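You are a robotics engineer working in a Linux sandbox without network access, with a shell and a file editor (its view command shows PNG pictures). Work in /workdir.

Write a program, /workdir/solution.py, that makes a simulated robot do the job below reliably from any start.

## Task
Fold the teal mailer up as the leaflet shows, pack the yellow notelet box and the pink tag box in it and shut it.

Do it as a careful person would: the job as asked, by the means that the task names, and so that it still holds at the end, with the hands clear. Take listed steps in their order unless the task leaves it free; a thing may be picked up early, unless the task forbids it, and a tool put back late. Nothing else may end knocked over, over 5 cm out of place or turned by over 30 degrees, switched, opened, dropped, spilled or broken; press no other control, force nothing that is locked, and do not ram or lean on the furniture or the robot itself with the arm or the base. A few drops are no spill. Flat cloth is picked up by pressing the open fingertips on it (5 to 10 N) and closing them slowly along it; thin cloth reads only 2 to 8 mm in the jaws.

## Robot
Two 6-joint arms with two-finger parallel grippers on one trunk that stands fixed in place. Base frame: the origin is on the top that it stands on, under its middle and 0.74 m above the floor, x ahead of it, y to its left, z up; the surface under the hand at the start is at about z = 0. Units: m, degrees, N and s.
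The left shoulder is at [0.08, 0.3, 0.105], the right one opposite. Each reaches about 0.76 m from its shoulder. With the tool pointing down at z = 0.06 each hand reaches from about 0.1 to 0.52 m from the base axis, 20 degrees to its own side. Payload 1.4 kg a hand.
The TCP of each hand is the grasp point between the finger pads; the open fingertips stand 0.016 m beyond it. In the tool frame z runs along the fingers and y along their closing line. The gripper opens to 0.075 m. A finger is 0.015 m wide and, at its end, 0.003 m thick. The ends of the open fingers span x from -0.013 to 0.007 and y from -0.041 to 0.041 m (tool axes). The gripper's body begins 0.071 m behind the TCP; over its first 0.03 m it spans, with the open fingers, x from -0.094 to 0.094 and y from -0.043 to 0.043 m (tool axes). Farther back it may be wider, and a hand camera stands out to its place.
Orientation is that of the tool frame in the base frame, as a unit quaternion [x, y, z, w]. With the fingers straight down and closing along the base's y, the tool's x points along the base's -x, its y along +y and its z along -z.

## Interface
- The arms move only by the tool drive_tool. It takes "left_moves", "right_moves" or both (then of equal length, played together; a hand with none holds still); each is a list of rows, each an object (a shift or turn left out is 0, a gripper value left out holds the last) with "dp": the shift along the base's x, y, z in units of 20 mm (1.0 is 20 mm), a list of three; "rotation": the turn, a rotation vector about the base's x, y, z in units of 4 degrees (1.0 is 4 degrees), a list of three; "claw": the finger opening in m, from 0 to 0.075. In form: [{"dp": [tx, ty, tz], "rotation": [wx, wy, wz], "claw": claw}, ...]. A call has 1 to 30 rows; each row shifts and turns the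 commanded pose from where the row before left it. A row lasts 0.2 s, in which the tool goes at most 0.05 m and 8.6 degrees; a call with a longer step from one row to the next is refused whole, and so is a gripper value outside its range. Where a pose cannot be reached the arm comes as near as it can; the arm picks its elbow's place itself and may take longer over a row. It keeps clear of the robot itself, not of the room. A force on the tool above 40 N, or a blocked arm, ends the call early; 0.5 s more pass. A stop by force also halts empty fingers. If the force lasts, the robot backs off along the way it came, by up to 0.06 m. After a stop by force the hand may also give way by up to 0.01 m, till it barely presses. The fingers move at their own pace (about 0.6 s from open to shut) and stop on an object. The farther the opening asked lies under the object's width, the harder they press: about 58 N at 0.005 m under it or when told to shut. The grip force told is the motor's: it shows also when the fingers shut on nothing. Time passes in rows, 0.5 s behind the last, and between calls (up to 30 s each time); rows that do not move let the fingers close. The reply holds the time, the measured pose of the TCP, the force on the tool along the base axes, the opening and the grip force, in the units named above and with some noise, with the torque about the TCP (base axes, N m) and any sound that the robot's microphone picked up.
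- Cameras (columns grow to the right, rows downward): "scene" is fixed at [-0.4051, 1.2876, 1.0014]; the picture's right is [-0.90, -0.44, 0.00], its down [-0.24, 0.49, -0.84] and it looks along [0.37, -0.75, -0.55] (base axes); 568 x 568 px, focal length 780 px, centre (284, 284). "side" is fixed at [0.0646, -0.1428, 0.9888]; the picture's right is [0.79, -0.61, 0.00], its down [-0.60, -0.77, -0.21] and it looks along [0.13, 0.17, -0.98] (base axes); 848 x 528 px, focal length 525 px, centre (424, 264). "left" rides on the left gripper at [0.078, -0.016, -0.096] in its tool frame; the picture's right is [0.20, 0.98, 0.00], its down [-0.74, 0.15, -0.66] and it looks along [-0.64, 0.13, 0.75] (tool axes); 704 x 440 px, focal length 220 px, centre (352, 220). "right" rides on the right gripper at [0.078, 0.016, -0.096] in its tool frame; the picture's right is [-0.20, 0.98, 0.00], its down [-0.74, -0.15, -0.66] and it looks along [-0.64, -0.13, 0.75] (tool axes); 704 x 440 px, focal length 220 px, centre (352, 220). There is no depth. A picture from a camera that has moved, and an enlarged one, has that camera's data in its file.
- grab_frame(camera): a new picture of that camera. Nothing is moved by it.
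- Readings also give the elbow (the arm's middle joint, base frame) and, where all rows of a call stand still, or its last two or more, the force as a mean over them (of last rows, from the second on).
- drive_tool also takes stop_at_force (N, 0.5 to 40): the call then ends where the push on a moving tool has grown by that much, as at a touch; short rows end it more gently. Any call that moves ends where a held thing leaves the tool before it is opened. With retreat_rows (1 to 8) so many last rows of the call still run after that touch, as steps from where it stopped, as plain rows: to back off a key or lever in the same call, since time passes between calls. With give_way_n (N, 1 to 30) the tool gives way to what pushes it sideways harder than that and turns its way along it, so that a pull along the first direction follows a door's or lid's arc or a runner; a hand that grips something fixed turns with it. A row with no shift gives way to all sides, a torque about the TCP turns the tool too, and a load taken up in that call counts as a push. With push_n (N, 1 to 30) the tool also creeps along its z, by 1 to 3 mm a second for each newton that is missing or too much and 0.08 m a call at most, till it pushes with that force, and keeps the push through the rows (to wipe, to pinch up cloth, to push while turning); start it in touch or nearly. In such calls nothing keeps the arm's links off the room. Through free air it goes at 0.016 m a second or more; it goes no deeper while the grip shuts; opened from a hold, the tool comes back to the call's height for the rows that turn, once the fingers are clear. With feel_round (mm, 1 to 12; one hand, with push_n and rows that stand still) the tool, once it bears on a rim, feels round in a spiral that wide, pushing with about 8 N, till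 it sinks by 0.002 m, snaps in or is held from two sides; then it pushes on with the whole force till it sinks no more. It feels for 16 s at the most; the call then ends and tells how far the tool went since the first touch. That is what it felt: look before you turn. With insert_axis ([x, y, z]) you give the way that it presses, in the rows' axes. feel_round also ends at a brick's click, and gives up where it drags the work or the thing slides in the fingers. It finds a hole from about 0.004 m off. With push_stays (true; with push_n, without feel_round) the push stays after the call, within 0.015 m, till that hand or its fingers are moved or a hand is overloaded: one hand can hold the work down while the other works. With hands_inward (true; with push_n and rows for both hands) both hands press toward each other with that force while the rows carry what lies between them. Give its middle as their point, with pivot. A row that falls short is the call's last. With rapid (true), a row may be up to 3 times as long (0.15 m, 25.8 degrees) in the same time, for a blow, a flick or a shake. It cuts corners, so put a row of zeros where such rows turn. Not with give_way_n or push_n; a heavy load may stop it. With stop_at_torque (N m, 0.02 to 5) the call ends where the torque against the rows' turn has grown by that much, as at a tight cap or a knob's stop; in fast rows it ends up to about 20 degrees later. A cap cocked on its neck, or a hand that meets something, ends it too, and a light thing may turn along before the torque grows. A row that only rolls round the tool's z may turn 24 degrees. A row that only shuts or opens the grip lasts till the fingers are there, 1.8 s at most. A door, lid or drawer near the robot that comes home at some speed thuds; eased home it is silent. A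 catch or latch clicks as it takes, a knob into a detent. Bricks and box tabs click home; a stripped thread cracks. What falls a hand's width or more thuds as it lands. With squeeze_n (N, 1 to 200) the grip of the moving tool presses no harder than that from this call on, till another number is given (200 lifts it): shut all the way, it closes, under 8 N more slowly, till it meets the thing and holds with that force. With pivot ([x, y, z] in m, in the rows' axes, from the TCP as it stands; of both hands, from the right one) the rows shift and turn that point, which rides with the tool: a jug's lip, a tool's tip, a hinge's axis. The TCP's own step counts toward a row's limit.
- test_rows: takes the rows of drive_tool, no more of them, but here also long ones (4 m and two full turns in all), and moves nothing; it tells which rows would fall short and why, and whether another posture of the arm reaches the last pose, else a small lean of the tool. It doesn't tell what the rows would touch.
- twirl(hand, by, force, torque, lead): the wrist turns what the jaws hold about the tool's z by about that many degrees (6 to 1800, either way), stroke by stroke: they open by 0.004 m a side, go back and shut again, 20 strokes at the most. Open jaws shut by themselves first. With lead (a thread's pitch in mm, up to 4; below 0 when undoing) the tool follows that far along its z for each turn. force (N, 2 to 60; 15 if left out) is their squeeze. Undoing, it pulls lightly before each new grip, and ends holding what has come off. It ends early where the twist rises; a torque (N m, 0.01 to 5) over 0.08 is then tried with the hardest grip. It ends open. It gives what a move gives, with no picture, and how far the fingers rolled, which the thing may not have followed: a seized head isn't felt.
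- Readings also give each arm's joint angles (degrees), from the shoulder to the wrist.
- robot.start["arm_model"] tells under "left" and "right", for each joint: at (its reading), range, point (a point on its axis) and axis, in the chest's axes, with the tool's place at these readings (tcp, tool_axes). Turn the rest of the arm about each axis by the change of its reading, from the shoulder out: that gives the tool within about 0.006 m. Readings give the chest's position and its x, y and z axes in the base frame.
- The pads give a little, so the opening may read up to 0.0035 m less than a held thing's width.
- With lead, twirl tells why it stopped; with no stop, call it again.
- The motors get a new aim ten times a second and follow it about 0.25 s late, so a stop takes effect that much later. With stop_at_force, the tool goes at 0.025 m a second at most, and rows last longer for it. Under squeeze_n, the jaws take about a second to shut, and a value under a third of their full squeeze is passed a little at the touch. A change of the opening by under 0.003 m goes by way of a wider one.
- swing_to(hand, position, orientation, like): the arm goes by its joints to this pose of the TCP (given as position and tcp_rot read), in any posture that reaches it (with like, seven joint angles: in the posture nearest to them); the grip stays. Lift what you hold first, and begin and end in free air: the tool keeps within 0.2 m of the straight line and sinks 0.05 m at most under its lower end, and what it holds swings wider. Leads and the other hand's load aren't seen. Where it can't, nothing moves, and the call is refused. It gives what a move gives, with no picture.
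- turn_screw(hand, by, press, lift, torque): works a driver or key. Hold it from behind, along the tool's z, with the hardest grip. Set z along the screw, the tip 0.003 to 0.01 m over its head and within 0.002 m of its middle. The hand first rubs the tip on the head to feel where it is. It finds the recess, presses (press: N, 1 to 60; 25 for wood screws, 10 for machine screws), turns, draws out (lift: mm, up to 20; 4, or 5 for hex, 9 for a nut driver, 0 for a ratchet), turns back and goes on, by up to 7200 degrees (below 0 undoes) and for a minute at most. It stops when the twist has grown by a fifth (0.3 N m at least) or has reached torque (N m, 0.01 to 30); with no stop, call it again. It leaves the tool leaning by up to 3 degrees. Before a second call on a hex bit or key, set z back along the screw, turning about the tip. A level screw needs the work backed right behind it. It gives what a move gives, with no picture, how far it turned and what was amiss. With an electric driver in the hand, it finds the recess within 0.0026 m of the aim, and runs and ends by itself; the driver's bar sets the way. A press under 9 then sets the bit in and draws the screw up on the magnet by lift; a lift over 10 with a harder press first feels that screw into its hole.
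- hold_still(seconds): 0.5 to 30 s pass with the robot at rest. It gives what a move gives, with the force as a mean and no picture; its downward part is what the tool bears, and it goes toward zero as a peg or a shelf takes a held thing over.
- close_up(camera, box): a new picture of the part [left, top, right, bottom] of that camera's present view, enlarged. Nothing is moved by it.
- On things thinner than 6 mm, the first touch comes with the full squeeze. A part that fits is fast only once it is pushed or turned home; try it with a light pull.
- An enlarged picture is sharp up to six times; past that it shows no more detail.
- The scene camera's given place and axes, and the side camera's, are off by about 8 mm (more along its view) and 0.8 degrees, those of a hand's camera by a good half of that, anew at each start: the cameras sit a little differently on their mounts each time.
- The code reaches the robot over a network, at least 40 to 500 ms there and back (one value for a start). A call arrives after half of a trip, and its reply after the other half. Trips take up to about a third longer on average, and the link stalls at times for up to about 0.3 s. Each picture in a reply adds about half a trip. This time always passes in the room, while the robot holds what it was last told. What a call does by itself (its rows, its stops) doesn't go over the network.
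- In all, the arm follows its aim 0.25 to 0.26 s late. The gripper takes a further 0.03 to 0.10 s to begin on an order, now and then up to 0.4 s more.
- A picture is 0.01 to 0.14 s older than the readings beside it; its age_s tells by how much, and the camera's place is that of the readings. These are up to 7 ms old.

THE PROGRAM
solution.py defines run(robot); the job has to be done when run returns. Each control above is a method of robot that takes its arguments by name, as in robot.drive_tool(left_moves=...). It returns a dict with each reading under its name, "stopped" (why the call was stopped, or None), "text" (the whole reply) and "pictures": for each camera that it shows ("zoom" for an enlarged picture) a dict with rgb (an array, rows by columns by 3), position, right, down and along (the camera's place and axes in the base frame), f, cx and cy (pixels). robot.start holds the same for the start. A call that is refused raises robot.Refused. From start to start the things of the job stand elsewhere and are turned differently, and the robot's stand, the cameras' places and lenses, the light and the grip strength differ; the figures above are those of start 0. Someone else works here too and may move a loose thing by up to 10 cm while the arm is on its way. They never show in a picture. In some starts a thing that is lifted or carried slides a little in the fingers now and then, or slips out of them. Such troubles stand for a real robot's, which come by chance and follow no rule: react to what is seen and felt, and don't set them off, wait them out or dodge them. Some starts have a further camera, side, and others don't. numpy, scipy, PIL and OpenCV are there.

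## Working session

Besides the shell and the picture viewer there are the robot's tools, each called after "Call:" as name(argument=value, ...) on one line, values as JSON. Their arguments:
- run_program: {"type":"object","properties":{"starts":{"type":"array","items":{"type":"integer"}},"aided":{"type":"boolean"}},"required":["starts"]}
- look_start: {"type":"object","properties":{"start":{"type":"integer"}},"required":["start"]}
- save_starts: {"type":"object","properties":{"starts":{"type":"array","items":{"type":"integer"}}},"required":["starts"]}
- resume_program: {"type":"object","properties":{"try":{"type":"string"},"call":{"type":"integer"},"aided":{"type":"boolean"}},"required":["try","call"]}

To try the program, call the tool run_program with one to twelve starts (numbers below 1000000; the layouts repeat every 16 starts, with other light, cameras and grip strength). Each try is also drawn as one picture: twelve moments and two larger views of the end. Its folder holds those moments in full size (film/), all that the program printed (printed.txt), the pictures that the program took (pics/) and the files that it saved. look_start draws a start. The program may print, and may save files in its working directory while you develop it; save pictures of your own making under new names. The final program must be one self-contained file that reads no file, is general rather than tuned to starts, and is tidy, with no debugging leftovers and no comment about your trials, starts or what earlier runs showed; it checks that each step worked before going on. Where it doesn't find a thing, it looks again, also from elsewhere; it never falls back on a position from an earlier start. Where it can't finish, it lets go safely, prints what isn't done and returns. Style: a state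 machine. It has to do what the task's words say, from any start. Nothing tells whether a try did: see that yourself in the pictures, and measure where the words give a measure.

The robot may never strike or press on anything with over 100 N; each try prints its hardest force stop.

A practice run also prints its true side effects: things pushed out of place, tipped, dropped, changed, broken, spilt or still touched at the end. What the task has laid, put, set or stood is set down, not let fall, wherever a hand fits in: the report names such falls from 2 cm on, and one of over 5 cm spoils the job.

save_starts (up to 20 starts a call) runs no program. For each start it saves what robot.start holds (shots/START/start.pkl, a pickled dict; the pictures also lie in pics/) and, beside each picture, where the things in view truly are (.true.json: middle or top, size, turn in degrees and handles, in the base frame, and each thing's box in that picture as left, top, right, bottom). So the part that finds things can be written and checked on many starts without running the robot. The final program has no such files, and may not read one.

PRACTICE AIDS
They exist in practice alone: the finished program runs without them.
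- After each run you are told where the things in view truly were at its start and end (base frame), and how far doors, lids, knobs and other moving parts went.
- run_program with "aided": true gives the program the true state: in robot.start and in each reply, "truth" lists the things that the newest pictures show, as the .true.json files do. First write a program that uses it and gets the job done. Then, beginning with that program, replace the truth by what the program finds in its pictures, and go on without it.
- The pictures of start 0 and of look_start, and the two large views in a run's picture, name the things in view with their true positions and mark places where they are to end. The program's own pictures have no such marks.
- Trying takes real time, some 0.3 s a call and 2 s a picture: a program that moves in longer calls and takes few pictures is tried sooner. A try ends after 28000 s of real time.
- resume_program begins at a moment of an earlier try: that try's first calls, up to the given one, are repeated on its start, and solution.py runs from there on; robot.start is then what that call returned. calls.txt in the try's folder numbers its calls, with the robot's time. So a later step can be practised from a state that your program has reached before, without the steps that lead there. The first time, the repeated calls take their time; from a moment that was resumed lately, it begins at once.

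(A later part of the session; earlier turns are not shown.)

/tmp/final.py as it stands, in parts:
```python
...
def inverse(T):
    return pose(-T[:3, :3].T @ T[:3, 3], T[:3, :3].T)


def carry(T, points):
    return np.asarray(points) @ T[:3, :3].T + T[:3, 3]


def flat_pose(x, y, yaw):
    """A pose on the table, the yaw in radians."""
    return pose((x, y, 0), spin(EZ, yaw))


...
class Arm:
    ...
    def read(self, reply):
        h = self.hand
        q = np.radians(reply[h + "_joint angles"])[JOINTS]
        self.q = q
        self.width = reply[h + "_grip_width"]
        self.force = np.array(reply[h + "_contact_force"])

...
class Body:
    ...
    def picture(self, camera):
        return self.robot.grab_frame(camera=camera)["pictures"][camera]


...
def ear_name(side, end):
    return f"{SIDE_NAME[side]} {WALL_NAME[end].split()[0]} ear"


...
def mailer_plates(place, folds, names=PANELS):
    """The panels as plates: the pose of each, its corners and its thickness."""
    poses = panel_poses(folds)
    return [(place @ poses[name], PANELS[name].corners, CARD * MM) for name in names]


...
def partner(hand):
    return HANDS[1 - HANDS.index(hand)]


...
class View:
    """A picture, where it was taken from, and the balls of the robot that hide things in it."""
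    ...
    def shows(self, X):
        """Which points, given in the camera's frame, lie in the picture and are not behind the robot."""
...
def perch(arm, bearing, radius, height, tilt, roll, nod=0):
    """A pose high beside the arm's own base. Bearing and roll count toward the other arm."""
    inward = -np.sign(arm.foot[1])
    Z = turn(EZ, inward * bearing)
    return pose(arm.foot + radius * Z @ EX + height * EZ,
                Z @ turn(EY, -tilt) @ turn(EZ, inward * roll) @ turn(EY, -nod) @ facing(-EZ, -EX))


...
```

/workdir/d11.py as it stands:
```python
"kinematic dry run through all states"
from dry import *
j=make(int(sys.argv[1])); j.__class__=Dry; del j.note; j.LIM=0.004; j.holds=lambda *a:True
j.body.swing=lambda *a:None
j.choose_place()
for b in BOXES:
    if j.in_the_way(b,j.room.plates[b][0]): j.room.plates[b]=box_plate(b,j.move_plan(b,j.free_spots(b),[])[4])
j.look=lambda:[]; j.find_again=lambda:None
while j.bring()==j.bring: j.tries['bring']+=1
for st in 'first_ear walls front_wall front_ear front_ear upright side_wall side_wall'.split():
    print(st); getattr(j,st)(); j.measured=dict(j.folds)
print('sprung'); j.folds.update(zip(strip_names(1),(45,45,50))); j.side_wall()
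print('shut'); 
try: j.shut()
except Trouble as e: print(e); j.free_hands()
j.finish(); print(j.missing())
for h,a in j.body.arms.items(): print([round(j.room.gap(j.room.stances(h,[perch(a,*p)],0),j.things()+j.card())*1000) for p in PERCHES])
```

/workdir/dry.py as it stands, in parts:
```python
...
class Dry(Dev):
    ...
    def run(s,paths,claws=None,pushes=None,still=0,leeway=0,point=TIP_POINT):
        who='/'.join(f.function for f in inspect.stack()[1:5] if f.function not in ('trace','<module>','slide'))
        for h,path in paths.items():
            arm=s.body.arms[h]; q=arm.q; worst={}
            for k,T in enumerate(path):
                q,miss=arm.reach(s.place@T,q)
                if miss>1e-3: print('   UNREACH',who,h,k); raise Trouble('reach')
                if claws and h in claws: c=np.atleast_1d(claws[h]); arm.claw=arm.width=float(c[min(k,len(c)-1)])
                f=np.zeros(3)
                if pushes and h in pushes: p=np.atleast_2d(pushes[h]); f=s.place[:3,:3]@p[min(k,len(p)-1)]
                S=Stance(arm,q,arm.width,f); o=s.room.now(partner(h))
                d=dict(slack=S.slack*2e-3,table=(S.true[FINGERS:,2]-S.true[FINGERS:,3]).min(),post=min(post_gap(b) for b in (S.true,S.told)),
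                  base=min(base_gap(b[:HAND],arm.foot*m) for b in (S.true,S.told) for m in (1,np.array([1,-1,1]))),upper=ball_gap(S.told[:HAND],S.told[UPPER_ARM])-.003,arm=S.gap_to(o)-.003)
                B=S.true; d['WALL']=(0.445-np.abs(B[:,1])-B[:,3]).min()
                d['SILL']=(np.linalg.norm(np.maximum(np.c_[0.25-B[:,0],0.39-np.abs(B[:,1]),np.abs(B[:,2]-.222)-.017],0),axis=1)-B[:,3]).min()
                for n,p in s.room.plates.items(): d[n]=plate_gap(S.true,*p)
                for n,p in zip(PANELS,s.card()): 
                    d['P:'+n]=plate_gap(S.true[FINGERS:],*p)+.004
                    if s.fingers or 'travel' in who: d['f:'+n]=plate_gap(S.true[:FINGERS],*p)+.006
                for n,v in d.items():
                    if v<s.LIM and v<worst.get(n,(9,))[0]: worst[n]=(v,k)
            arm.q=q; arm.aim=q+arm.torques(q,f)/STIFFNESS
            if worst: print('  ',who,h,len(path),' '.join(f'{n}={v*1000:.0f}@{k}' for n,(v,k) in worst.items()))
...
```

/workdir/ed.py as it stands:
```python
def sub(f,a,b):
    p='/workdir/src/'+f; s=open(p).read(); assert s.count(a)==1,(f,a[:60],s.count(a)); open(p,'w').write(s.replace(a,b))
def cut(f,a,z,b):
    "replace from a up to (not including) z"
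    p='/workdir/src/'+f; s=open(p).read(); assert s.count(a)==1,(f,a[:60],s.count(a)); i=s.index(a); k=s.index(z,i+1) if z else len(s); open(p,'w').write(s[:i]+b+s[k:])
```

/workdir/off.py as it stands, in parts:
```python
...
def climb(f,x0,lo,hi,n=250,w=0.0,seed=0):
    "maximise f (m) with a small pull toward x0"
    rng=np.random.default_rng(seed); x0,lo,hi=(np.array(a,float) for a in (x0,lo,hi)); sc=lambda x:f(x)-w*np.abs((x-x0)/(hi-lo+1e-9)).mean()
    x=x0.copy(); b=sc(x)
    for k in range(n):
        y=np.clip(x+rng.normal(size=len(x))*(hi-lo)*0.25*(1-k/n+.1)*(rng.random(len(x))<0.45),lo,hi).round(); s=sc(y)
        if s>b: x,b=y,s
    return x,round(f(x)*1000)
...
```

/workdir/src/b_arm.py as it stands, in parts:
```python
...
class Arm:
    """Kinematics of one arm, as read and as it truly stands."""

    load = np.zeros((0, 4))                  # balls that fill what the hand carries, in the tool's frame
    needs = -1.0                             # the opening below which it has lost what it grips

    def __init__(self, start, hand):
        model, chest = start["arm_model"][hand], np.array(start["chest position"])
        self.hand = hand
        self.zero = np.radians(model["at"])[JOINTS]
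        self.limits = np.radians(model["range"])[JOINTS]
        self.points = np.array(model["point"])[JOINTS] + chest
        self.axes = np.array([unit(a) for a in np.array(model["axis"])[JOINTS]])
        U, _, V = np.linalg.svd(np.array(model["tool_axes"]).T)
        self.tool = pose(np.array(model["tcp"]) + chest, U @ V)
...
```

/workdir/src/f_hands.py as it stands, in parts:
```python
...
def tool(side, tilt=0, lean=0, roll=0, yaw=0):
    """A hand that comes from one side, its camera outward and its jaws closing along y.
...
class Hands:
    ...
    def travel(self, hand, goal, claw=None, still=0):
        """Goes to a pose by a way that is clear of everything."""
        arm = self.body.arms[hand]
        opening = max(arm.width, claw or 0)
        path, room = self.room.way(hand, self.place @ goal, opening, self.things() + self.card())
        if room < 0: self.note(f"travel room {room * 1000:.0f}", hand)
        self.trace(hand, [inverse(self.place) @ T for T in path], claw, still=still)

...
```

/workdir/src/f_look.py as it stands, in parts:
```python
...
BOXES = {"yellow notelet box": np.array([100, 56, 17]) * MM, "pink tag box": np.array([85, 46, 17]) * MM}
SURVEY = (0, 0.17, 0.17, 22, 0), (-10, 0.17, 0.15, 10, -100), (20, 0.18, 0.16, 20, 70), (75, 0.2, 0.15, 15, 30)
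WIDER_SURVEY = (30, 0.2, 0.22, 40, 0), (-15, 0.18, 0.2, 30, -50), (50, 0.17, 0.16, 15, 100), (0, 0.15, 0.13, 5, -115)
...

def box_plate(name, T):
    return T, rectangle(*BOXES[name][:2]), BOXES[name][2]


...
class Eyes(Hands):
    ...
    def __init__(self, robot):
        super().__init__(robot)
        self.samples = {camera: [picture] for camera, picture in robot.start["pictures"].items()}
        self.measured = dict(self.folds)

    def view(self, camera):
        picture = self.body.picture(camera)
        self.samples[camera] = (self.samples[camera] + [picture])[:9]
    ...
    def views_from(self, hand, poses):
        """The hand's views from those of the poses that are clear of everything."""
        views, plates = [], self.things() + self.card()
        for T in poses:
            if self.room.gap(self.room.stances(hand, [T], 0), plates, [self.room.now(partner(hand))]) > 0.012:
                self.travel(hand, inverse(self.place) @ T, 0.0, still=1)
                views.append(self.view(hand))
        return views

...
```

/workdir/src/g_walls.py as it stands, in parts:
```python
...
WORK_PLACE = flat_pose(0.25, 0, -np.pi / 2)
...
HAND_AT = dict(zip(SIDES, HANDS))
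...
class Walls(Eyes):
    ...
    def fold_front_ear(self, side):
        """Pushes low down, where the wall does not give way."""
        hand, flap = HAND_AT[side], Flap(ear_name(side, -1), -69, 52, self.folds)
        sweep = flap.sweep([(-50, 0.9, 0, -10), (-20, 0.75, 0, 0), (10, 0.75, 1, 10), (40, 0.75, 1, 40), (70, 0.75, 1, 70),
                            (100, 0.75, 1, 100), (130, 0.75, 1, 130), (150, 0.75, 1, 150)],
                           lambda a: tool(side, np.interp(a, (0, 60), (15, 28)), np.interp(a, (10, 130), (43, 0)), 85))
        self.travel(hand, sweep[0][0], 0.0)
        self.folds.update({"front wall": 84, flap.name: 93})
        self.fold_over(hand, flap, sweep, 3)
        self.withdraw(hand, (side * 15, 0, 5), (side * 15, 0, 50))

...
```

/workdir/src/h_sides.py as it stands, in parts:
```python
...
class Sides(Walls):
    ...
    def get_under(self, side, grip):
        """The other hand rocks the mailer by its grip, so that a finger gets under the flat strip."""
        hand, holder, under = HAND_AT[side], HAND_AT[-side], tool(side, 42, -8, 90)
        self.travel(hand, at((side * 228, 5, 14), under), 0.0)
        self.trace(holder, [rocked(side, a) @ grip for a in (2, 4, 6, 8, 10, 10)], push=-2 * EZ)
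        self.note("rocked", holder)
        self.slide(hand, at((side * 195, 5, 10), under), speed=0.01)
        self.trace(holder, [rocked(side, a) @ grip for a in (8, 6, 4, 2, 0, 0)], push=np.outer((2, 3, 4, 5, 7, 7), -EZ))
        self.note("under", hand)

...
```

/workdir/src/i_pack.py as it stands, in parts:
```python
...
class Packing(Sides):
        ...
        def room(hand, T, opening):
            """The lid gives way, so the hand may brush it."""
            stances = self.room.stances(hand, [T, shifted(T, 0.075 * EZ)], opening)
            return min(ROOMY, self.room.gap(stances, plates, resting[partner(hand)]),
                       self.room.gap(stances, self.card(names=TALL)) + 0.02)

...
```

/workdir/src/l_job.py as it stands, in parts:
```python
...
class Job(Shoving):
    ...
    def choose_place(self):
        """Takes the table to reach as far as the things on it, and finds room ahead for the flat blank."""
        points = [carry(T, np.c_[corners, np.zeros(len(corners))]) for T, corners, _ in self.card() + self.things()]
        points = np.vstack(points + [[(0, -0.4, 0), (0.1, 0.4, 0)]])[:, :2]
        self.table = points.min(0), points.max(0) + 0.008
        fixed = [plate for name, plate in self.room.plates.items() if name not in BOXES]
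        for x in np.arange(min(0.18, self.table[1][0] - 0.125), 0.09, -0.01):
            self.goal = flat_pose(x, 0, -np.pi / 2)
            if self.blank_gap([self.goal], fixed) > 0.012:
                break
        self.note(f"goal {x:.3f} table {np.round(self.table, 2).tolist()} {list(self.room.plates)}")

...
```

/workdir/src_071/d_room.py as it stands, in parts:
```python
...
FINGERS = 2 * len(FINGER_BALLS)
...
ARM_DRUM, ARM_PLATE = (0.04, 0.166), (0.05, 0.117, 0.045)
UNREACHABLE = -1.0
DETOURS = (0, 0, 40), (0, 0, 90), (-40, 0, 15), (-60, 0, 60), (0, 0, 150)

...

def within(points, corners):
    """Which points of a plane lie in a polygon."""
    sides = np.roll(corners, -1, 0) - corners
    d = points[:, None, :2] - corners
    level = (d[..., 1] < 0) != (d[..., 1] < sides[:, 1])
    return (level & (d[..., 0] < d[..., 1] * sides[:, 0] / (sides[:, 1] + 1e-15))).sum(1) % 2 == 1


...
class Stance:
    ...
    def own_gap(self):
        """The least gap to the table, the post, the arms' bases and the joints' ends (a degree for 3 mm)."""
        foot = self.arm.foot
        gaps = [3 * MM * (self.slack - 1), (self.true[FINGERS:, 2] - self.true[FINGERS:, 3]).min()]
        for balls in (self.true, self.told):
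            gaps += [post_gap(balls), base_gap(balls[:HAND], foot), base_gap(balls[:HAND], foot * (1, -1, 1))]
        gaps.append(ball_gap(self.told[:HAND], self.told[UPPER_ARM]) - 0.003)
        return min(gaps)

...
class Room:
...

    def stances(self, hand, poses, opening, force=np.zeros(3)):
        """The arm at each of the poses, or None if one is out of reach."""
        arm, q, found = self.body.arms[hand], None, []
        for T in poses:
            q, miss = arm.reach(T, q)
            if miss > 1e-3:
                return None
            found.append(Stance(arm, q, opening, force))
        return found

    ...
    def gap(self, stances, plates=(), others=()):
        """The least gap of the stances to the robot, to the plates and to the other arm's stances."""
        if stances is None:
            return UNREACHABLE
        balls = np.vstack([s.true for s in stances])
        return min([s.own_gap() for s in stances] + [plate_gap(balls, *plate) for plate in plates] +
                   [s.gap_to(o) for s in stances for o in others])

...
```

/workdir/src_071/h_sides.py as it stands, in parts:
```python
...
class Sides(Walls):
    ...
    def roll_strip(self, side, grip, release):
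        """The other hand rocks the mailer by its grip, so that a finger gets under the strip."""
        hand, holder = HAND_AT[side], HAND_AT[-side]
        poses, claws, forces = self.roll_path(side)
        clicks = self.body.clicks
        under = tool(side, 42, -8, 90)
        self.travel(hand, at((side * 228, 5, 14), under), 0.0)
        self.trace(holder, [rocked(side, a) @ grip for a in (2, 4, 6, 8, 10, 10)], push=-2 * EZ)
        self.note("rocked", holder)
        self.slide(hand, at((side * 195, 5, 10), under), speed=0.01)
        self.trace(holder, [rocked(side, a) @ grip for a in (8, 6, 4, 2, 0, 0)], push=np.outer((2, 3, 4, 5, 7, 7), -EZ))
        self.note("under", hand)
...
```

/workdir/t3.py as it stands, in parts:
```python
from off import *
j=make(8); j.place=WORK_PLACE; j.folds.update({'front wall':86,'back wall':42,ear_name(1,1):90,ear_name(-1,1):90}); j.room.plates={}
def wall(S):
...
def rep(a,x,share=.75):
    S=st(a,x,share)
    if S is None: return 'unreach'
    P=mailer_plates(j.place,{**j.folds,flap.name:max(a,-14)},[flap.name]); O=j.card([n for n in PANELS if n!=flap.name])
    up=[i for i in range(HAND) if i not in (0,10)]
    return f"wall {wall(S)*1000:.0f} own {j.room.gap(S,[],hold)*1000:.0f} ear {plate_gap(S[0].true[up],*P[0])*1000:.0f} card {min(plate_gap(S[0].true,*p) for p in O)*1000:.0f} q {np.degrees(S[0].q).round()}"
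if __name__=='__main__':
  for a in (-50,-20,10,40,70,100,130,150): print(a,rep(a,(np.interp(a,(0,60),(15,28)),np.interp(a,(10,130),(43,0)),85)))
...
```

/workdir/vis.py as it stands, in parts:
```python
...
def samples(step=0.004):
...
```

```bash
cd /workdir && python - <<'E'
from ed import *
sub('d_room.py','''UNREACHABLE = -1.0
''','''SILL = 0.055, 0.2, (0.2, 0.24)                # how far one may stand out from a side wall, from which x on, and its heights
UNREACHABLE = -1.0
''')
sub('d_room.py','''def within(points, corners):''','''def wall_gap(balls, arm):
    """Gap to the nearest side wall that the room can have beside an arm, and to a window sill on it."""
    aside = arm.elbow_room - balls[:, 1] * np.sign(arm.foot[1])
    depth, begin, (low, high) = SILL
    d = np.c_[begin - balls[:, 0], aside - depth, np.maximum(low - balls[:, 2], balls[:, 2] - high)]
    return (np.minimum(aside, np.linalg.norm(np.maximum(d, 0), axis=1)) - balls[:, 3]).min()


def within(points, corners):''')
sub('d_room.py','''        """The least gap to the table, the post, the arms' bases and the joints' ends (a degree for 3 mm)."""
        foot = self.arm.foot
        gaps = [3 * MM * (self.slack - 1), (self.true[FINGERS:, 2] - self.true[FINGERS:, 3]).min()]
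''','''        """The least gap to table, side wall, post, the arms' bases and the joints' ends (a degree for 3 mm)."""
        foot = self.arm.foot
        gaps = [3 * MM * (self.slack - 1), (self.true[FINGERS:, 2] - self.true[FINGERS:, 3]).min(),
                wall_gap(self.true, self.arm)]
''')
sub('b_arm.py','''    needs = -1.0                             # the opening below which it has lost what it grips
''','''    needs = -1.0                             # the opening below which it has lost what it grips
    elbow_room = 0.445                       # how far the room is known to reach on its side
''')
sub('d_room.py','''    def stances(self, hand, poses, opening, force=np.zeros(3)):
        """The arm at''','''    def widen(self, points):
        """Notes that the room reaches as far as these points."""
        for arm in self.body.arms.values():
            arm.elbow_room = max(arm.elbow_room, (np.array(points)[:, 1] * np.sign(arm.foot[1])).max())

    def stances(self, hand, poses, opening, force=np.zeros(3)):
        """The arm at''')
sub('g_walls.py','''np.interp(a, (0, 60), (15, 28))''','''np.interp(a, (10, 60), (3, 28))''')
E
cat > t4.py <<'E'
from t3 import *
for a in (-50,-20,10,25,40,55,70): print(a,rep(a,(np.interp(a,(10,60),(3,28)),np.interp(a,(10,130),(43,0)),85)))
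arm=j.body.arms['left']; pic=j.samples['left'][0]
BUILT={'front wall':90,'back wall':88,'lid':5,**{ear_name(s,e):90 for s in SIDES for e in ENDS}}
def cover(p,place,folds):
    S=j.room.stances('left',[perch(arm,*p)],0)
    if S is None: return None
    v=View.__new__(View); v.picture=pic; v.size=np.array(pic['rgb'].shape[1::-1]); C=perch(arm,*p)@arm.mount
    balls=np.vstack([S[0].true,FIXED_BALLS]); c=carry(inverse(C),balls[:,:3]); v.balls=np.c_[c,balls[:,3]][np.linalg.norm(c,axis=1)>balls[:,3]+.01]
    X=np.vstack([carry(T,rim(c)[0]) for T,c,_ in mailer_plates(place,folds)])
    return v.shows(carry(inverse(C),X)).mean()
def show(p):
    S=j.room.stances('left',[perch(arm,*p)],0); C=perch(arm,*p)@arm.mount
    print(p,'gap',round(j.room.gap(S)*1000),'wall',round(wall_gap(S[0].true,arm)*1000),'cam',np.round(C[:3,3]*1000),np.round(C[:3,2],2).tolist(),'cover',[round(cover(p,pl,f),2) for pl,f in ((WORK_PLACE,BUILT),(WORK_PLACE,{'back wall':42}),(flat_pose(.18,0,-np.pi/2),{}),(flat_pose(.18,0,np.pi/2),{}))])
if __name__=='__main__':
  for p in SURVEY+WIDER_SURVEY+PERCHES: show(p)
  print()
  for p in [(55,.2,.22,30,40),(55,.18,.22,22,40),(55,.17,.21,18,40),(45,.19,.22,28,50),(50,.19,.21,25,45),(-2,.17,.15,10,-108),(-10,.17,.12,10,-100),(0,.17,.15,10,-100),(50,.2,.16,15,100),(40,.19,.16,12,105),(8,.16,.13,5,-120)]: show(p)
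E
python t4.py
```

```text
-50 wall 47 own 26 ear 18 card 30 q [ 88. -16. 145.  44. 133.  79.]
-20 wall 28 own 27 ear -1 card 19 q [ 82. -20. 148.  41. 132.  71.]
10 wall 25 own 25 ear -4 card 12 q [ 75. -22. 149.  36. 130.  63.]
25 wall 3 own 3 ear -5 card 13 q [ 65. -29. 152.  28. 118.  49.]
40 wall 7 own 7 ear -5 card 13 q [ 53. -31. 154.  22. 103.  39.]
55 wall 26 own 26 ear -5 card 13 q [ 43. -29. 154.  18.  88.  33.]
70 wall 47 own 36 ear -3 card 13 q [ 39. -23. 150.  18.  81.  31.]
(0, 0.17, 0.17, 22, 0) gap 30 wall 47 cam [121. 283. 230.] [0.88, 0.13, -0.46] cover [np.float64(0.35), np.float64(0.49), np.float64(0.32), np.float64(0.1)]
(-10, 0.17, 0.15, 10, -100) gap -13 wall -13 cam [253. 259. 250.] [-0.21, 0.58, -0.79] cover [np.float64(0.01), np.float64(0.01), np.float64(0.04), np.float64(0.04)]
(20, 0.18, 0.16, 20, 70) gap 24 wall 24 cam [184. 327. 236.] [0.36, -0.72, -0.59] cover [np.float64(0.57), np.float64(0.76), np.float64(0.87), np.float64(0.86)]
(75, 0.2, 0.15, 15, 30) gap 27 wall 27 cam [110. 208. 223.] [0.01, -0.82, -0.57] cover [np.float64(0.96), np.float64(0.9), np.float64(0.89), np.float64(0.78)]
(30, 0.2, 0.22, 40, 0) gap 28 wall 28 cam [119. 246. 243.] [0.91, -0.37, -0.17] cover [np.float64(0.75), np.float64(0.68), np.float64(0.48), np.float64(0.22)]
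(-15, 0.18, 0.2, 30, -50) gap 2 wall 2 cam [175. 257. 264.] [0.47, 0.73, -0.5] cover [np.float64(0.0), np.float64(0.0), np.float64(0.0), np.float64(0.0)]
(50, 0.17, 0.16, 15, 100) gap -26 wall -26 cam [213. 243. 252.] [-0.36, -0.59, -0.72] cover [np.float64(0.96), np.float64(0.83), np.float64(0.94), np.float64(0.85)]
(0, 0.15, 0.13, 5, -115) gap -7 wall -7 cam [250. 236. 230.] [-0.33, 0.52, -0.79] cover [np.float64(0.02), np.float64(0.02), np.float64(0.11), np.float64(0.13)]
(55, 0.16, 0.22, 30, 40) gap -34 wall -34 cam [120. 280. 268.] [0.25, -0.9, -0.37] cover [np.float64(0.97), np.float64(0.97), np.float64(0.97), np.float64(0.86)]
(25, 0.25, 0.19, 20, 72, 30) gap 58 wall 58 cam [273. 316. 213.] [0.1, -0.98, -0.17] cover [np.float64(0.83), np.float64(0.97), np.float64(0.97), np.float64(0.85)]

(55, 0.2, 0.22, 30, 40) gap -5 wall -5 cam [143. 247. 268.] [0.25, -0.9, -0.37] cover [np.float64(0.89), np.float64(0.89), np.float64(0.87), np.float64(0.76)]
(55, 0.18, 0.22, 22, 40) gap 8 wall 8 cam [136. 257. 282.] [0.22, -0.85, -0.48] cover [np.float64(0.94), np.float64(0.94), np.float64(0.96), np.float64(0.85)]
(55, 0.17, 0.21, 18, 40) gap 10 wall 10 cam [133. 262. 279.] [0.2, -0.82, -0.54] cover [np.float64(0.9), np.float64(0.93), np.float64(0.91), np.float64(0.81)]
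(45, 0.19, 0.22, 28, 50) gap -1 wall -1 cam [158. 272. 275.] [0.29, -0.86, -0.42] cover [np.float64(0.95), np.float64(0.97), np.float64(0.97), np.float64(0.87)]
(50, 0.19, 0.21, 25, 45) gap 3 wall 3 cam [150. 260. 268.] [0.25, -0.86, -0.45] cover [np.float64(0.93), np.float64(0.93), np.float64(0.97), np.float64(0.86)]
(-2, 0.17, 0.15, 10, -108) gap -13 wall -13 cam [255. 237. 251.] [-0.21, 0.56, -0.8] cover [np.float64(0.02), np.float64(0.03), np.float64(0.1), np.float64(0.1)]
(-10, 0.17, 0.12, 10, -100) gap -13 wall -13 cam [253. 259. 220.] [-0.21, 0.58, -0.79] cover [np.float64(0.01), np.float64(0.01), np.float64(0.03), np.float64(0.03)]
(0, 0.17, 0.15, 10, -100) gap -13 wall -13 cam [243. 226. 250.] [-0.11, 0.61, -0.79] cover [np.float64(0.02), np.float64(0.02), np.float64(0.04), np.float64(0.04)]
(50, 0.2, 0.16, 15, 100) gap -1 wall -1 cam [232. 220. 252.] [-0.36, -0.59, -0.72] cover [np.float64(0.98), np.float64(0.85), np.float64(0.92), np.float64(0.82)]
(40, 0.19, 0.16, 12, 105) gap 7 wall 7 cam [245. 250. 255.] [-0.33, -0.58, -0.75] cover [np.float64(1.0), np.float64(0.94), np.float64(0.93), np.float64(0.77)]
(8, 0.16, 0.13, 5, -120) gap 7 wall 7 cam [255. 213. 230.] [-0.3, 0.54, -0.79] cover [np.float64(0.04), np.float64(0.06), np.float64(0.16), np.float64(0.2)]
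```

```bash
cd /workdir && cat > t5.py <<'E'
from t4 import *
def near(p,need=0.019):
    C=perch(arm,*p)@arm.mount
    def f(x):
        r=(x[0],x[1]/1000,x[2]/1000,x[3],x[4]); T=perch(arm,*r); g=gap(C,T@arm.mount)
        return 6*min(j.room.gap(j.room.stances('left',[T],0))-need,0)-np.linalg.norm(g[:3])-0.25*np.linalg.norm(g[3:])
    x0=[p[0],p[1]*1000,p[2]*1000,p[3],p[4]]
    x,_=max((climb(f,x0,np.array(x0)-[35,40,50,25,35],np.array(x0)+[35,50,30,10,35],500,seed=s) for s in range(2)),key=lambda r:r[1])
    show((int(x[0]),x[1]/1000,x[2]/1000,int(x[3]),int(x[4])))
for p in (SURVEY[1],*WIDER_SURVEY[1:],PERCHES[0]): near(p)
for a in (10,20,25,30,40,50,55,70): print(a,rep(a,(np.interp(a,(15,70),(2,28)),np.interp(a,(10,130),(43,0)),85)))
E
python t5.py | sed 's/np.float64//g'
```

```text
-50 wall 47 own 26 ear 18 card 30 q [ 88. -16. 145.  44. 133.  79.]
-20 wall 28 own 27 ear -1 card 19 q [ 82. -20. 148.  41. 132.  71.]
10 wall 25 own 25 ear -4 card 12 q [ 75. -22. 149.  36. 130.  63.]
25 wall 3 own 3 ear -5 card 13 q [ 65. -29. 152.  28. 118.  49.]
40 wall 7 own 7 ear -5 card 13 q [ 53. -31. 154.  22. 103.  39.]
55 wall 26 own 26 ear -5 card 13 q [ 43. -29. 154.  18.  88.  33.]
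70 wall 47 own 36 ear -3 card 13 q [ 39. -23. 150.  18.  81.  31.]
(-1, (0.13), (0.127), 13, -112) gap 19 wall 19 cam [214. 236. 231.] [-0.19, 0.54, -0.82] cover [(0.02), (0.02), (0.08), (0.08)]
(-9, (0.182), (0.212), 31, -55) gap 19 wall 19 cam [176. 244. 278.] [0.51, 0.69, -0.51] cover [(0.0), (0.0), (0.0), (0.0)]
(51, (0.218), (0.16), 14, 98) gap 19 wall 19 cam [241. 203. 252.] [-0.37, -0.59, -0.72] cover [(0.98), (0.85), (0.9), (0.81)]
(1, (0.131), (0.111), 7, -118) gap 20 wall 20 cam [230. 236. 212.] [-0.32, 0.51, -0.8] cover [(0.02), (0.02), (0.09), (0.11)]
(55, (0.207), (0.241), 27, 40) gap 19 wall 19 cam [148. 239. 294.] [0.24, -0.88, -0.41] cover [(0.88), (0.87), (0.87), (0.75)]
10 wall 30 own 28 ear -5 card 12 q [ 76. -20. 148.  37. 131.  64.]
20 wall 23 own 23 ear -5 card 13 q [ 70. -23. 148.  33. 125.  57.]
25 wall 17 own 17 ear -5 card 13 q [ 67. -24. 149.  31. 121.  53.]
30 wall 14 own 14 ear -5 card 13 q [ 63. -26. 150.  29. 116.  49.]
40 wall 15 own 15 ear -5 card 13 q [ 56. -27. 151.  25. 107.  42.]
50 wall 23 own 23 ear -5 card 13 q [ 50. -27. 151.  23.  98.  38.]
55 wall 28 own 28 ear -5 card 13 q [ 47. -26. 151.  22.  94.  36.]
70 wall 47 own 36 ear -3 card 13 q [ 39. -23. 150.  18.  81.  31.]
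```

```bash
cd /workdir && cat > t5.py <<'E'
from t4 import *
for p in [(55,.185,.225,21,38),(55,.19,.22,22,36),(56,.185,.22,21,32),(58,.18,.22,20,30),(0,.14,.135,10,-110),(2,.14,.13,11,-112),(5,.145,.14,11,-115),(-9,.18,.21,30,-55),(50,.22,.16,14,98),(5,.135,.115,6,-120)]: show(p)
E
python t5.py | sed 's/np.float64//g' | tail -10
```

```text
(55, 0.185, 0.225, 21, 38) gap 13 wall 18 cam [137. 252. 289.] [0.23, -0.84, -0.49] cover [(0.94), (0.95), (0.97), (0.86)]
(55, 0.19, 0.22, 22, 36) gap 17 wall 17 cam [136. 248. 281.] [0.26, -0.84, -0.48] cover [(0.94), (0.94), (0.97), (0.86)]
(56, 0.185, 0.22, 21, 32) gap 16 wall 18 cam [128. 249. 282.] [0.28, -0.83, -0.48] cover [(0.93), (0.94), (0.97), (0.86)]
(58, 0.18, 0.22, 20, 30) gap 12 wall 17 cam [121. 249. 284.] [0.27, -0.82, -0.5] cover [(0.93), (0.94), (0.96), (0.85)]
(0, 0.14, 0.135, 10, -110) gap 2 wall 2 cam [225. 232. 237.] [-0.21, 0.56, -0.8] cover [(0.02), (0.02), (0.08), (0.09)]
(2, 0.14, 0.13, 11, -112) gap 4 wall 4 cam [224. 228. 233.] [-0.19, 0.55, -0.81] cover [(0.02), (0.02), (0.09), (0.1)]
(5, 0.145, 0.14, 11, -115) gap 3 wall 3 cam [228. 221. 243.] [-0.19, 0.54, -0.82] cover [(0.03), (0.04), (0.12), (0.14)]
(-9, 0.18, 0.21, 30, -55) gap 18 wall 18 cam [175. 243. 277.] [0.5, 0.69, -0.52] cover [(0.0), (0.0), (0.0), (0.0)]
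(50, 0.22, 0.16, 14, 98) gap 21 wall 21 cam [244. 205. 252.] [-0.36, -0.59, -0.72] cover [(0.98), (0.87), (0.9), (0.8)]
(5, 0.135, 0.115, 6, -120) gap 13 wall 13 cam [233. 225. 216.] [-0.31, 0.52, -0.8] cover [(0.02), (0.02), (0.11), (0.13)]
```

```bash
cd /workdir && cat > t5.py <<'E'
from t4 import *
for p in [(12,.17,.15,10,-122),(18,.17,.15,10,-128),(12,.16,.16,12,-120),(0,.17,.2,12,-110),(5,.17,.19,12,-112),(10,.17,.18,12,-115),(20,.16,.13,5,-135),(15,.15,.13,5,-130)]: show(p)
E
python t5.py | sed 's/np.float64//g' | tail -8
```

```text
(12, 0.17, 0.15, 10, -122) gap 18 wall 18 cam [252. 200. 254.] [-0.21, 0.53, -0.82] cover [(0.09), (0.12), (0.2), (0.26)]
(18, 0.17, 0.15, 10, -128) gap 17 wall 34 cam [248. 185. 255.] [-0.21, 0.51, -0.83] cover [(0.12), (0.16), (0.24), (0.32)]
(12, 0.16, 0.16, 12, -120) gap 13 wall 16 cam [236. 202. 265.] [-0.16, 0.53, -0.83] cover [(0.09), (0.11), (0.2), (0.25)]
(0, 0.17, 0.2, 12, -110) gap -4 wall 8 cam [252. 232. 303.] [-0.18, 0.56, -0.81] cover [(0.05), (0.06), (0.16), (0.19)]
(5, 0.17, 0.19, 12, -112) gap 1 wall 9 cam [248. 217. 293.] [-0.15, 0.56, -0.81] cover [(0.07), (0.08), (0.17), (0.21)]
(10, 0.17, 0.18, 12, -115) gap 6 wall 18 cam [243. 203. 284.] [-0.13, 0.56, -0.82] cover [(0.09), (0.11), (0.19), (0.23)]
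(20, 0.16, 0.13, 5, -135) gap -8 wall 39 cam [251. 184. 231.] [-0.33, 0.5, -0.8] cover [(0.09), (0.13), (0.22), (0.32)]
(15, 0.15, 0.13, 5, -130) gap 11 wall 25 cam [245. 199. 231.] [-0.33, 0.51, -0.8] cover [(0.06), (0.08), (0.2), (0.28)]
```

```bash
cd /workdir && python - <<'E'
from ed import *
sub('g_walls.py','''np.interp(a, (10, 60), (3, 28))''','''np.interp(a, (15, 70), (2, 28))''')
cut('f_look.py','SURVEY = (0, 0.17','\n\ndef box_plate','''SURVEY = (0, 0.17, 0.17, 22, 0), (12, 0.17, 0.15, 10, -122), (20, 0.18, 0.16, 20, 70), (75, 0.2, 0.15, 15, 30)
WIDER_SURVEY = (30, 0.2, 0.22, 40, 0), (-9, 0.18, 0.21, 30, -55), (50, 0.22, 0.16, 14, 98), (15, 0.15, 0.13, 6, -128)
PERCHES = (55, 0.19, 0.22, 22, 36), (25, 0.25, 0.19, 20, 72, 30)
''')
sub('f_look.py','''        self.measured = dict(self.folds)

    def view(''','''        self.measured = dict(self.folds)
        self.room.widen([picture["position"] for picture in robot.start["pictures"].values()])

    def view(''')
sub('f_look.py','''[self.room.now(partner(hand))]) > 0.012:''','''[self.room.now(partner(hand))]) > 0.008:''')
sub('l_job.py','''        self.table = points.min(0), points.max(0) + 0.008
''','''        self.table = points.min(0), points.max(0) + 0.008
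        self.room.widen(points)
''')
sub('h_sides.py','''        hand, holder, under = HAND_AT[side], HAND_AT[-side], tool(side, 42, -8, 90)
        self.travel(hand, at((side * 228, 5, 14), under), 0.0)''','''        hand, holder = HAND_AT[side], HAND_AT[-side]
        self.travel(hand, at((side * 228, 5, 14), tool(side, 30, -8, 90)), 0.0)''')
sub('h_sides.py','''at((side * 195, 5, 10), under)''','''at((side * 195, 5, 10), tool(side, 42, -8, 90))''')
s=open('dry.py').read()
a=s.index("                B=S.true; d['WALL']"); b=s.index("                for n,p in s.room.plates.items(): d[n]")
s=s[:a]+"                d['WALL']=wall_gap(S.true,arm)\n"+s[b:]
open('dry.py','w').write(s)
s=open('d11.py').read()
s=s.replace("j.choose_place()\n","j.choose_place()\nif 'SYM' in os.environ:\n    for a in j.body.arms.values(): a.elbow_room=.445\n")
open('d11.py','w').write(s)
E
SYM=1 python d11.py 8
```

```text
room [[0, -110], [-143, 63]] 6 to [0.229, 0.011] 155
room [[0, -110], [-97, 118]] 7 to [0.169, 0.048] -152
room [[-143, -63], [97, 118]] 7 to [0.181, 0.008] -99
first_ear
plan 1 90 room 20
walls
   travel/pinch/raise_walls right 9 slack=2@8
   raise_walls/walls right 13 P:right back ear=-6@12
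   raise_walls/walls right 10 P:right back ear=-9@7 P:lid=-28@8 P:right lid wing=-27@9 P:back wall=-9@9 P:tuck flap=-33@9
front_wall
front_ear
front_ear
upright
side_wall
side_wall
sprung
shut
   shut_lid/shut right 12 P:lid=-6@11 P:tuck flap=-4@11 P:right lid wing=-0@11
   withdraw/shut_lid/shut right 6 P:lid=-6@1 P:tuck flap=-4@1 P:right lid wing=-0@1
   travel/square_up/finish right 16 WALL=2@13
   withdraw/leave/square_up right 6 WALL=2@5
['the yellow notelet box is not packed', 'the pink tag box is not packed', 'the lid is not shut']
[17, 58]
[17, 58]
```

```bash
cd /workdir && for d in runs/071_* runs/072_*; do echo "#### $d"; awk '/^== bring/{p=1} /^== settle/{p=0} p' $d/log.txt | grep -v "^kept\|^== \| fit \|LOOK err *|" | cut -c1-190 | head -24; done
```

```text
#### runs/071_start11
180s room [[-97, 118], [84, 223]] 8 to [0.07, -0.0] -90 |  B -0,0,0
203s shoved |  B -5,1,-1 t-95,122,1
284s calibrated [7, 7] |  B 0,0,0
289s plan left -1 90 room 20 |  B 0,0,0
303s seat 51.9 -1.2 |  B -1,-0,-0 t-107,82,2
310s lifted | lbe67 B 0,-1,0 t-76,83,50
325s over | lbe172 B 0,-1,0 t-47,82,7
363s grip 0.002 | lbe90 B -1,-0,-1 t-88,84,14
366s raised | bw39 B -0,-5,-0 t-85,65,33
371s dragged | bw36 B 5,-8,-0 tilt2 t-84,61,31
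385s over | l12 rbe172 bw27 lbe93 B -21,-14,-2 tilt1 t54,75,18
389s second ear | rbe96 B -19,-16,-3 tilt2 t-100,62,26
406s tipped | l1 bw30 fw61 B -16,-50,-1 tilt61 t-95,-37,136
433s down | bw78 fw22 B -4,-11,-7 t-84,42,28
511s over | bw40 rfe-27 fw146 lfe-27 B -0,-1,0 t61,-23,28
559s over | rfe162 fw81 B -1,-2,-0 t51,-40,13
631s over | lfe161 B -0,-1,-0 t-50,-40,15
648s over | fw92 lfe93 B -0,-1,-0 t-48,-59,42
681s LOOK err lfe-93 |  B -0,-2,-0
704s over | fw82 lfe159 B -0,-2,-0 t-50,-40,13
721s over | fw92 lfe94 B -0,-2,-0 t-49,-60,41
753s LOOK err lfe-95 |  B -0,-2,-0
777s over | fw82 lfe160 B -0,-2,-0 t-51,-40,13
794s over | fw92 lfe95 B -0,-2,-0 t-47,-60,41
#### runs/071_start13
185s room [[0, -110], [-97, 118]] 7 to [0.241, 0.083] 143 |  B 0,-0,-0
194s travel room -5 |  B 0,-0,-0 t-457,-92,177
198s right hand out of reach, approached as far as the arm can: row 18 (row 18: the arm would meet the robot's body; short by 0.013 m and 3.0 degrees) |  B 0,-0,-0
right hand out of reach, approached as far as the arm can: row 18 (row 18: the arm would meet the robot's body; short by 0.013 m and 3.0 degrees)
222s room [[0, -110], [-97, 118]] 7 to [0.242, 0.083] 143 |  B 1,2,-0
246s shoved |  B 10,-9,-5 t-6,-115,0
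272s room [[0, -110], [-97, 118]] 9 to [0.168, 0.047] -152 |  B 2,-1,0
296s shoved |  B -0,0,-11 t-29,-108,1
321s room [[-143, -63], [97, 118]] 9 to [0.18, -0.0] -90 |  B 1,-1,-0
342s shoved |  B -7,12,-1 t-148,-49,2
447s calibrated [11, 11] |  B -0,-0,-0
459s plan left -1 90 room 20 |  B -0,-0,-0
473s seat 51.5 -0.6 |  B -0,-0,0 t-107,79,3
479s lifted | lbe74 B -0,-0,-0 t-70,79,53
494s over | lbe172 B -0,-0,0 t-47,80,7
524s travel room -27 |  B -1,-1,-0 t-300,65,170
532s grip 0.002 | lbe91 B -2,-1,-0 t-88,86,11
534s raised | bw39 B 1,-11,0 t-87,63,29
537s dragged |  B 4,-11,0 tilt2 t-83,63,32
551s over | rbe172 bw27 B -16,-16,-1 t52,74,24
555s second ear | rbe97 B -14,-15,-1 t-97,65,25
572s tipped | fw63 row3 B -12,-51,-1 tilt63 t-96,-36,136
598s down | fw22 bw79 lbe95 B -5,-19,-7 t-84,42,30
676s over | rfe-38 fw149 lfe-38 bw41 B 1,0,0 t60,-24,27
#### runs/071_start14
174s room [[143, 63], [0, -110]] 8 to [0.245, -0.029] 19 |  B 0,0,-0
199s shoved |  B 0,10,-4 tilt1 t149,59,-1
224s room [[-97, 118], [0, -110]] 8 to [0.195, -0.037] -46 |  B -0,-0,0
    243s {'stopped in row 24 (right hand)': 'the force on the tool passed its limit at 40 N (the readings are from after the stop); the commanded pose is now t
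243s stopped in row 24 (right hand): the force on the tool passed its limit at 40 N (the readings are from after the stop); the commanded pose is now the measured one |  B -33,-13,-42
stopped in row 24 (right hand): the force on the tool passed its limit at 40 N (the readings are from after the stop); the commanded pose is now the measured one
267s room [[-143, 63], [143, -63]] 8 to [0.18, 0.0] -90 |  B 1,0,-0
288s shoved |  B 1,7,8 t-147,53,-0
392s calibrated [11, 11] |  B -0,0,0
401s plan left -1 90 room 20 |  B -0,0,0
415s seat 49.9 0.4 |  B -0,0,0 t-105,81,5
421s lifted | lbe65 B 1,-0,-0 t-76,81,51
436s over | lbe172 B 1,-0,-0 t-48,81,8
467s travel room -6 |  B 1,-2,0 t-286,122,170
473s grip 0.0019 | lbe90 B -2,-1,-0 t-88,85,11
476s raised | bw39 B -1,-11,0 t-87,63,28
479s dragged |  B 4,-10,1 tilt1 t-83,64,30
493s over | rbe172 bw28 lbe93 B -15,-15,-1 t49,76,23
497s second ear | rbe97 B -15,-15,-1 t-96,65,24
514s tipped | fw63 B -14,-51,-0 tilt63 t-96,-36,135
540s down | bw80 fw19 B -3,-17,-5 t-83,42,29
618s over | lfe-30 rfe-30 bw41 fw147 B 1,-0,0 t61,-24,27
642s LOOK err lfe+6 |  B 1,-2,0
666s over | rfe164 fw85 B 1,-2,0 t52,-40,12
#### runs/071_start2
180s room [[-143, 63], [143, 63]] 5 to [0.18, -0.0] -90 |  B -0,-0,-0
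198s shoved |  B -14,-12,-7 t-142,82,1
304s calibrated [11, 11] |  B 0,-0,-0
313s plan right 1 90 room 20 |  B 0,-0,-0
327s seat 50.1 1.4 |  B 0,-0,0 t105,79,5
334s lifted | rbe65 B 0,-0,0 t76,80,51
349s over | rbe172 B 0,-0,0 t48,81,8
381s travel room -3 |  B -0,-1,0 t297,136,172
388s grip 0.0017 | rbe90 B -0,-1,0 t86,84,13
391s raised | bw39 B 1,-7,-0 t86,65,30
394s dragged |  B -5,-8,-1 tilt1 t83,64,32
408s over | bw27 lbe172 B 13,-13,1 t-48,78,25
412s second ear | lbe97 B 12,-13,1 t96,65,26
430s tipped | bw30 fw62 B 14,-48,-1 tilt62 t97,-37,133
456s down | rbe93 bw79 fw21 B 3,-14,4 t84,43,30
535s over | bw41 lfe-29 fw147 rfe-29 B -0,0,0 t59,-21,28
    580s {'the right upper arm leant on something, up to 6 N': ''}
583s over | fw82 rfe159 B -1,-3,-0 t52,-39,14
640s over | lfe161 B -0,-1,-0 t-51,-40,16
658s over | lfe93 fw92 B -0,-0,-0 t-47,-61,41
690s LOOK err lfe-94 |  B -0,-1,0
714s over | lfe159 fw84 B -0,-1,0 t-52,-39,14
731s over | lfe94 fw92 B -0,-1,0 t-48,-62,39
763s LOOK err lfe-95 |  B -0,-2,0
#### runs/071_start4
135s room [[143, 63], [0, -110]] 10 to [0.155, -0.053] 8 |  B 0,0,-0
165s shoved |  B -1,-2,-0 t145,57,-3
189s room [[97, 118], [0, -110]] 5 to [0.122, -0.048] -28 |  B -3,-0,-0
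211s shoved |  B -14,3,3 t93,120,-3
236s room [[-97, 118], [143, -63]] 4 to [0.107, -0.035] -49 |  B -2,-2,0
258s shoved |  B -17,-3,20 t-70,115,10
284s room [[-143, 63], [0, -110]] 4 to [0.15, -0.019] -55 |  B -2,-1,-0
304s shoved |  B -40,-25,26 t-123,61,7
329s room [[-143, 63], [0, -110]] 4 to [0.157, -0.007] -55 |  B -2,-2,0
349s shoved |  B -50,0,26 t-114,68,6
372s room [[-84, 223], [97, 118]] 6 to [0.096, -0.016] -73 |  B -2,-2,0
392s shoved |  B 8,2,0 t-74,227,-3
414s room [[-143, 63], [143, 63]] 4 to [0.173, 0.0] -90 |  B -0,-2,-0
430s shoved |  B 1,-24,-1 t-139,69,-3
527s calibrated [10, 10] |  B 0,-0,-0
536s plan left -1 90 room 20 |  B 0,-0,-0
550s seat 50.3 1.2 |  B 0,-0,-0 t-106,77,5
556s lifted | lbe71 B 1,0,-0 t-72,81,54
570s over | lbe172 B 0,-0,-0 t-48,80,8
599s travel room -16 |  B -0,-1,0 t-300,114,171
606s grip 0.002 | lbe90 B -4,-2,-1 t-89,85,14
608s raised | bw39 B 1,-6,-0 t-86,65,32
611s dragged |  B 2,-12,-0 t-85,62,31
625s over | bw26 rbe172 B -14,-18,-2 t50,77,24
#### runs/071_start7
#### runs/072_start33
161s room [[-97, 118], [143, -63]] 7 to [0.14, -0.0] -90 |  B 0,0,0
182s right hand out of reach, approached as far as the arm can: row 1 (row 1: the arm would meet the robot's body; short by 0.041 m and 8.0 degrees) |  B 74,-58,-31
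right hand out of reach, approached as far as the arm can: row 1 (row 1: the arm would meet the robot's body; short by 0.041 m and 8.0 degrees)
#### runs/072_start35
178s room [[-143, -63], [97, 118]] 5 to [0.12, -0.0] -90 |  B 0,0,-0
202s left hand out of reach, approached as far as the arm can: row 1 (row 1: the arm would meet the robot's body; short by 0.025 m and 5.0 degrees) |  B -74,-33,15 tilt1
left hand out of reach, approached as far as the arm can: row 1 (row 1: the arm would meet the robot's body; short by 0.025 m and 5.0 degrees)
324s room [[-143, 63], [143, 63]] 4 to [0.12, -0.0] -90 |  B 0,0,-0
340s shoved |  B -4,-16,-4 t-135,76,-1
#### runs/072_start36
138s room [[143, 63], [0, -110]] 10 to [0.156, -0.053] 8 |  B 0,-0,0
169s right hand out of reach, approached as far as the arm can: row 1 (row 1: the arm would meet the robot's body; short by 0.028 m and 5.0 degrees) |  B 13,12,-76
right hand out of reach, approached as far as the arm can: row 1 (row 1: the arm would meet the robot's body; short by 0.028 m and 5.0 degrees)
293s room [[97, 118], [0, -110]] 3 to [0.17, -0.061] -14 |  B 0,-0,-0
311s shoved |  B -30,1,15 t53,135,11
339s room [[143, 63], [0, -110]] 3 to [0.133, -0.052] -17 |  B -2,-0,0
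359s shoved |  B -0,5,9 t137,81,13
bring: the hands find no hold on the flat mailer
bring: the hands find no hold on the flat mailer
bring: the hands find no hold on the flat mailer
bring: the hands find no hold on the flat mailer
bring: the hands find no hold on the flat mailer
bring: the hands find no hold on the flat mailer
bring: the hands find no hold on the flat mailer
bring: the hands find no hold on the flat mailer
bring: the hands find no hold on the flat mailer
bring: the hands find no hold on the flat mailer
bring: the hands find no hold on the flat mailer
END ['the front wall is not folded', 'the back wall is not folded', 'the left front ear is not folded', 'the left back ear is not folded', 'the left outer wall is not folded', 'the right fro
#### runs/072_start39
188s room [[97, 118], [0, -110]] 10 to [0.208, -0.047] -29 |  B -0,-0,-0
    208s {'stopped in row 18 (right hand)': 'the force on the tool passed its limit at 40 N (the readings are from after the stop); the commanded pose is now t
208s stopped in row 18 (right hand): the force on the tool passed its limit at 40 N (the readings are from after the stop); the commanded pose is now the measured one |  B 15,37,-7
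stopped in row 18 (right hand): the force on the tool passed its limit at 40 N (the readings are from after the stop); the commanded pose is now the measured one
234s room [[143, 63], [0, -110]] 9 to [0.209, -0.048] -28 |  B -1,1,0
257s shoved |  B 2,-4,-2 t148,53,-1
the left hand cannot reach
257s travel room -5 |  B 2,-4,-2 t148,53,-1
284s room [[-143, 63], [143, -63]] 8 to [0.18, 0.0] -90 |  B -1,-0,-0
    303s {'stopped in row 29 (right hand)': 'the force on the tool passed its limit at 40 N (the readings are from after the stop); the commanded pose is now t
303s stopped in row 29 (right hand): the force on the tool passed its limit at 40 N (the readings are from after the stop); the commanded pose is now the measured one |  B -47,26,-49
stopped in row 29 (right hand): the force on the tool passed its limit at 40 N (the readings are from after the stop); the commanded pose is now the measured one
329s room [[-143, -63], [143, 63]] 3 to [0.18, 0.0] -90 |  B -1,-1,0
349s left hand out of reach, approached as far as the arm can: row 1 (row 1: the arm would meet the robot's body; short by 0.031 m and 6.0 degrees) |  B -9,-13,-4
left hand out of reach, approached as far as the arm can: row 1 (row 1: the arm would meet the robot's body; short by 0.031 m and 6.0 degrees)
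```

```bash
cd /workdir && for p in "33 160 190" "35 176 206" "36 136 175" "39 328 352"; do set -- $p; echo "## $1"; awk -v a=$2 -v b=$3 '$2>a && $2<b' runs/072_start$1/calls.txt | cut -c1-220; done; ls runs/072_start33 | head -50 | tr '\n' ' '
```

```text
## 33
70 161.0 s hold_still
71 164.2 s drive_tool
72 166.9 s drive_tool
73 172.8 s drive_tool
74 175.6 s drive_tool
75 180.0 s drive_tool
76 180.7 s drive_tool
77 181.5 s drive_tool
78 182.5 s drive_tool
79 183.8 s drive_tool
80 186.6 s drive_tool
81 187.5 s swing_to
## 35
67 176.4 s drive_tool
68 177.6 s hold_still
69 184.5 s drive_tool
70 187.5 s drive_tool
71 189.3 s drive_tool
72 192.3 s drive_tool
73 196.1 s drive_tool
74 197.1 s drive_tool
75 198.0 s drive_tool
76 199.2 s drive_tool
77 200.1 s drive_tool
78 201.1 s drive_tool
79 202.0 s drive_tool
80 203.2 s drive_tool
81 204.6 s drive_tool
## 36
52 136.3 s hold_still
53 137.5 s hold_still
54 151.0 s drive_tool
55 154.0 s drive_tool
56 156.8 s drive_tool
57 159.8 s drive_tool
58 164.2 s drive_tool
59 168.3 s drive_tool
60 169.3 s drive_tool
61 170.2 s drive_tool
62 171.9 s drive_tool
## 39
129 329.0 s hold_still
130 335.3 s drive_tool
131 338.1 s drive_tool
132 340.4 s drive_tool
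133 343.3 s drive_tool
134 346.2 s drive_tool
135 347.0 s drive_tool
136 347.8 s drive_tool
137 348.6 s drive_tool
138 349.4 s drive_tool
139 350.9 s drive_tool
bring1.pkl bring2.pkl calls.txt clear1.pkl fill1.pkl fill2.pkl film film.png finish1.pkl first_ear1.pkl front_ear1.pkl front_ear2.pkl front_wall1.pkl log.txt look01.pkl look02.pkl look03.pkl look04.pkl look05.pkl look06.pkl look07.pkl look08.pkl look09.pkl look10.pkl look11.pkl look12.pkl look13.pkl look14.pkl look15.pkl pics printed.txt settle1.pkl shut1.pkl side_wall1.pkl side_wall2.pkl solution.py survey1.pkl walls1.pkl 
```

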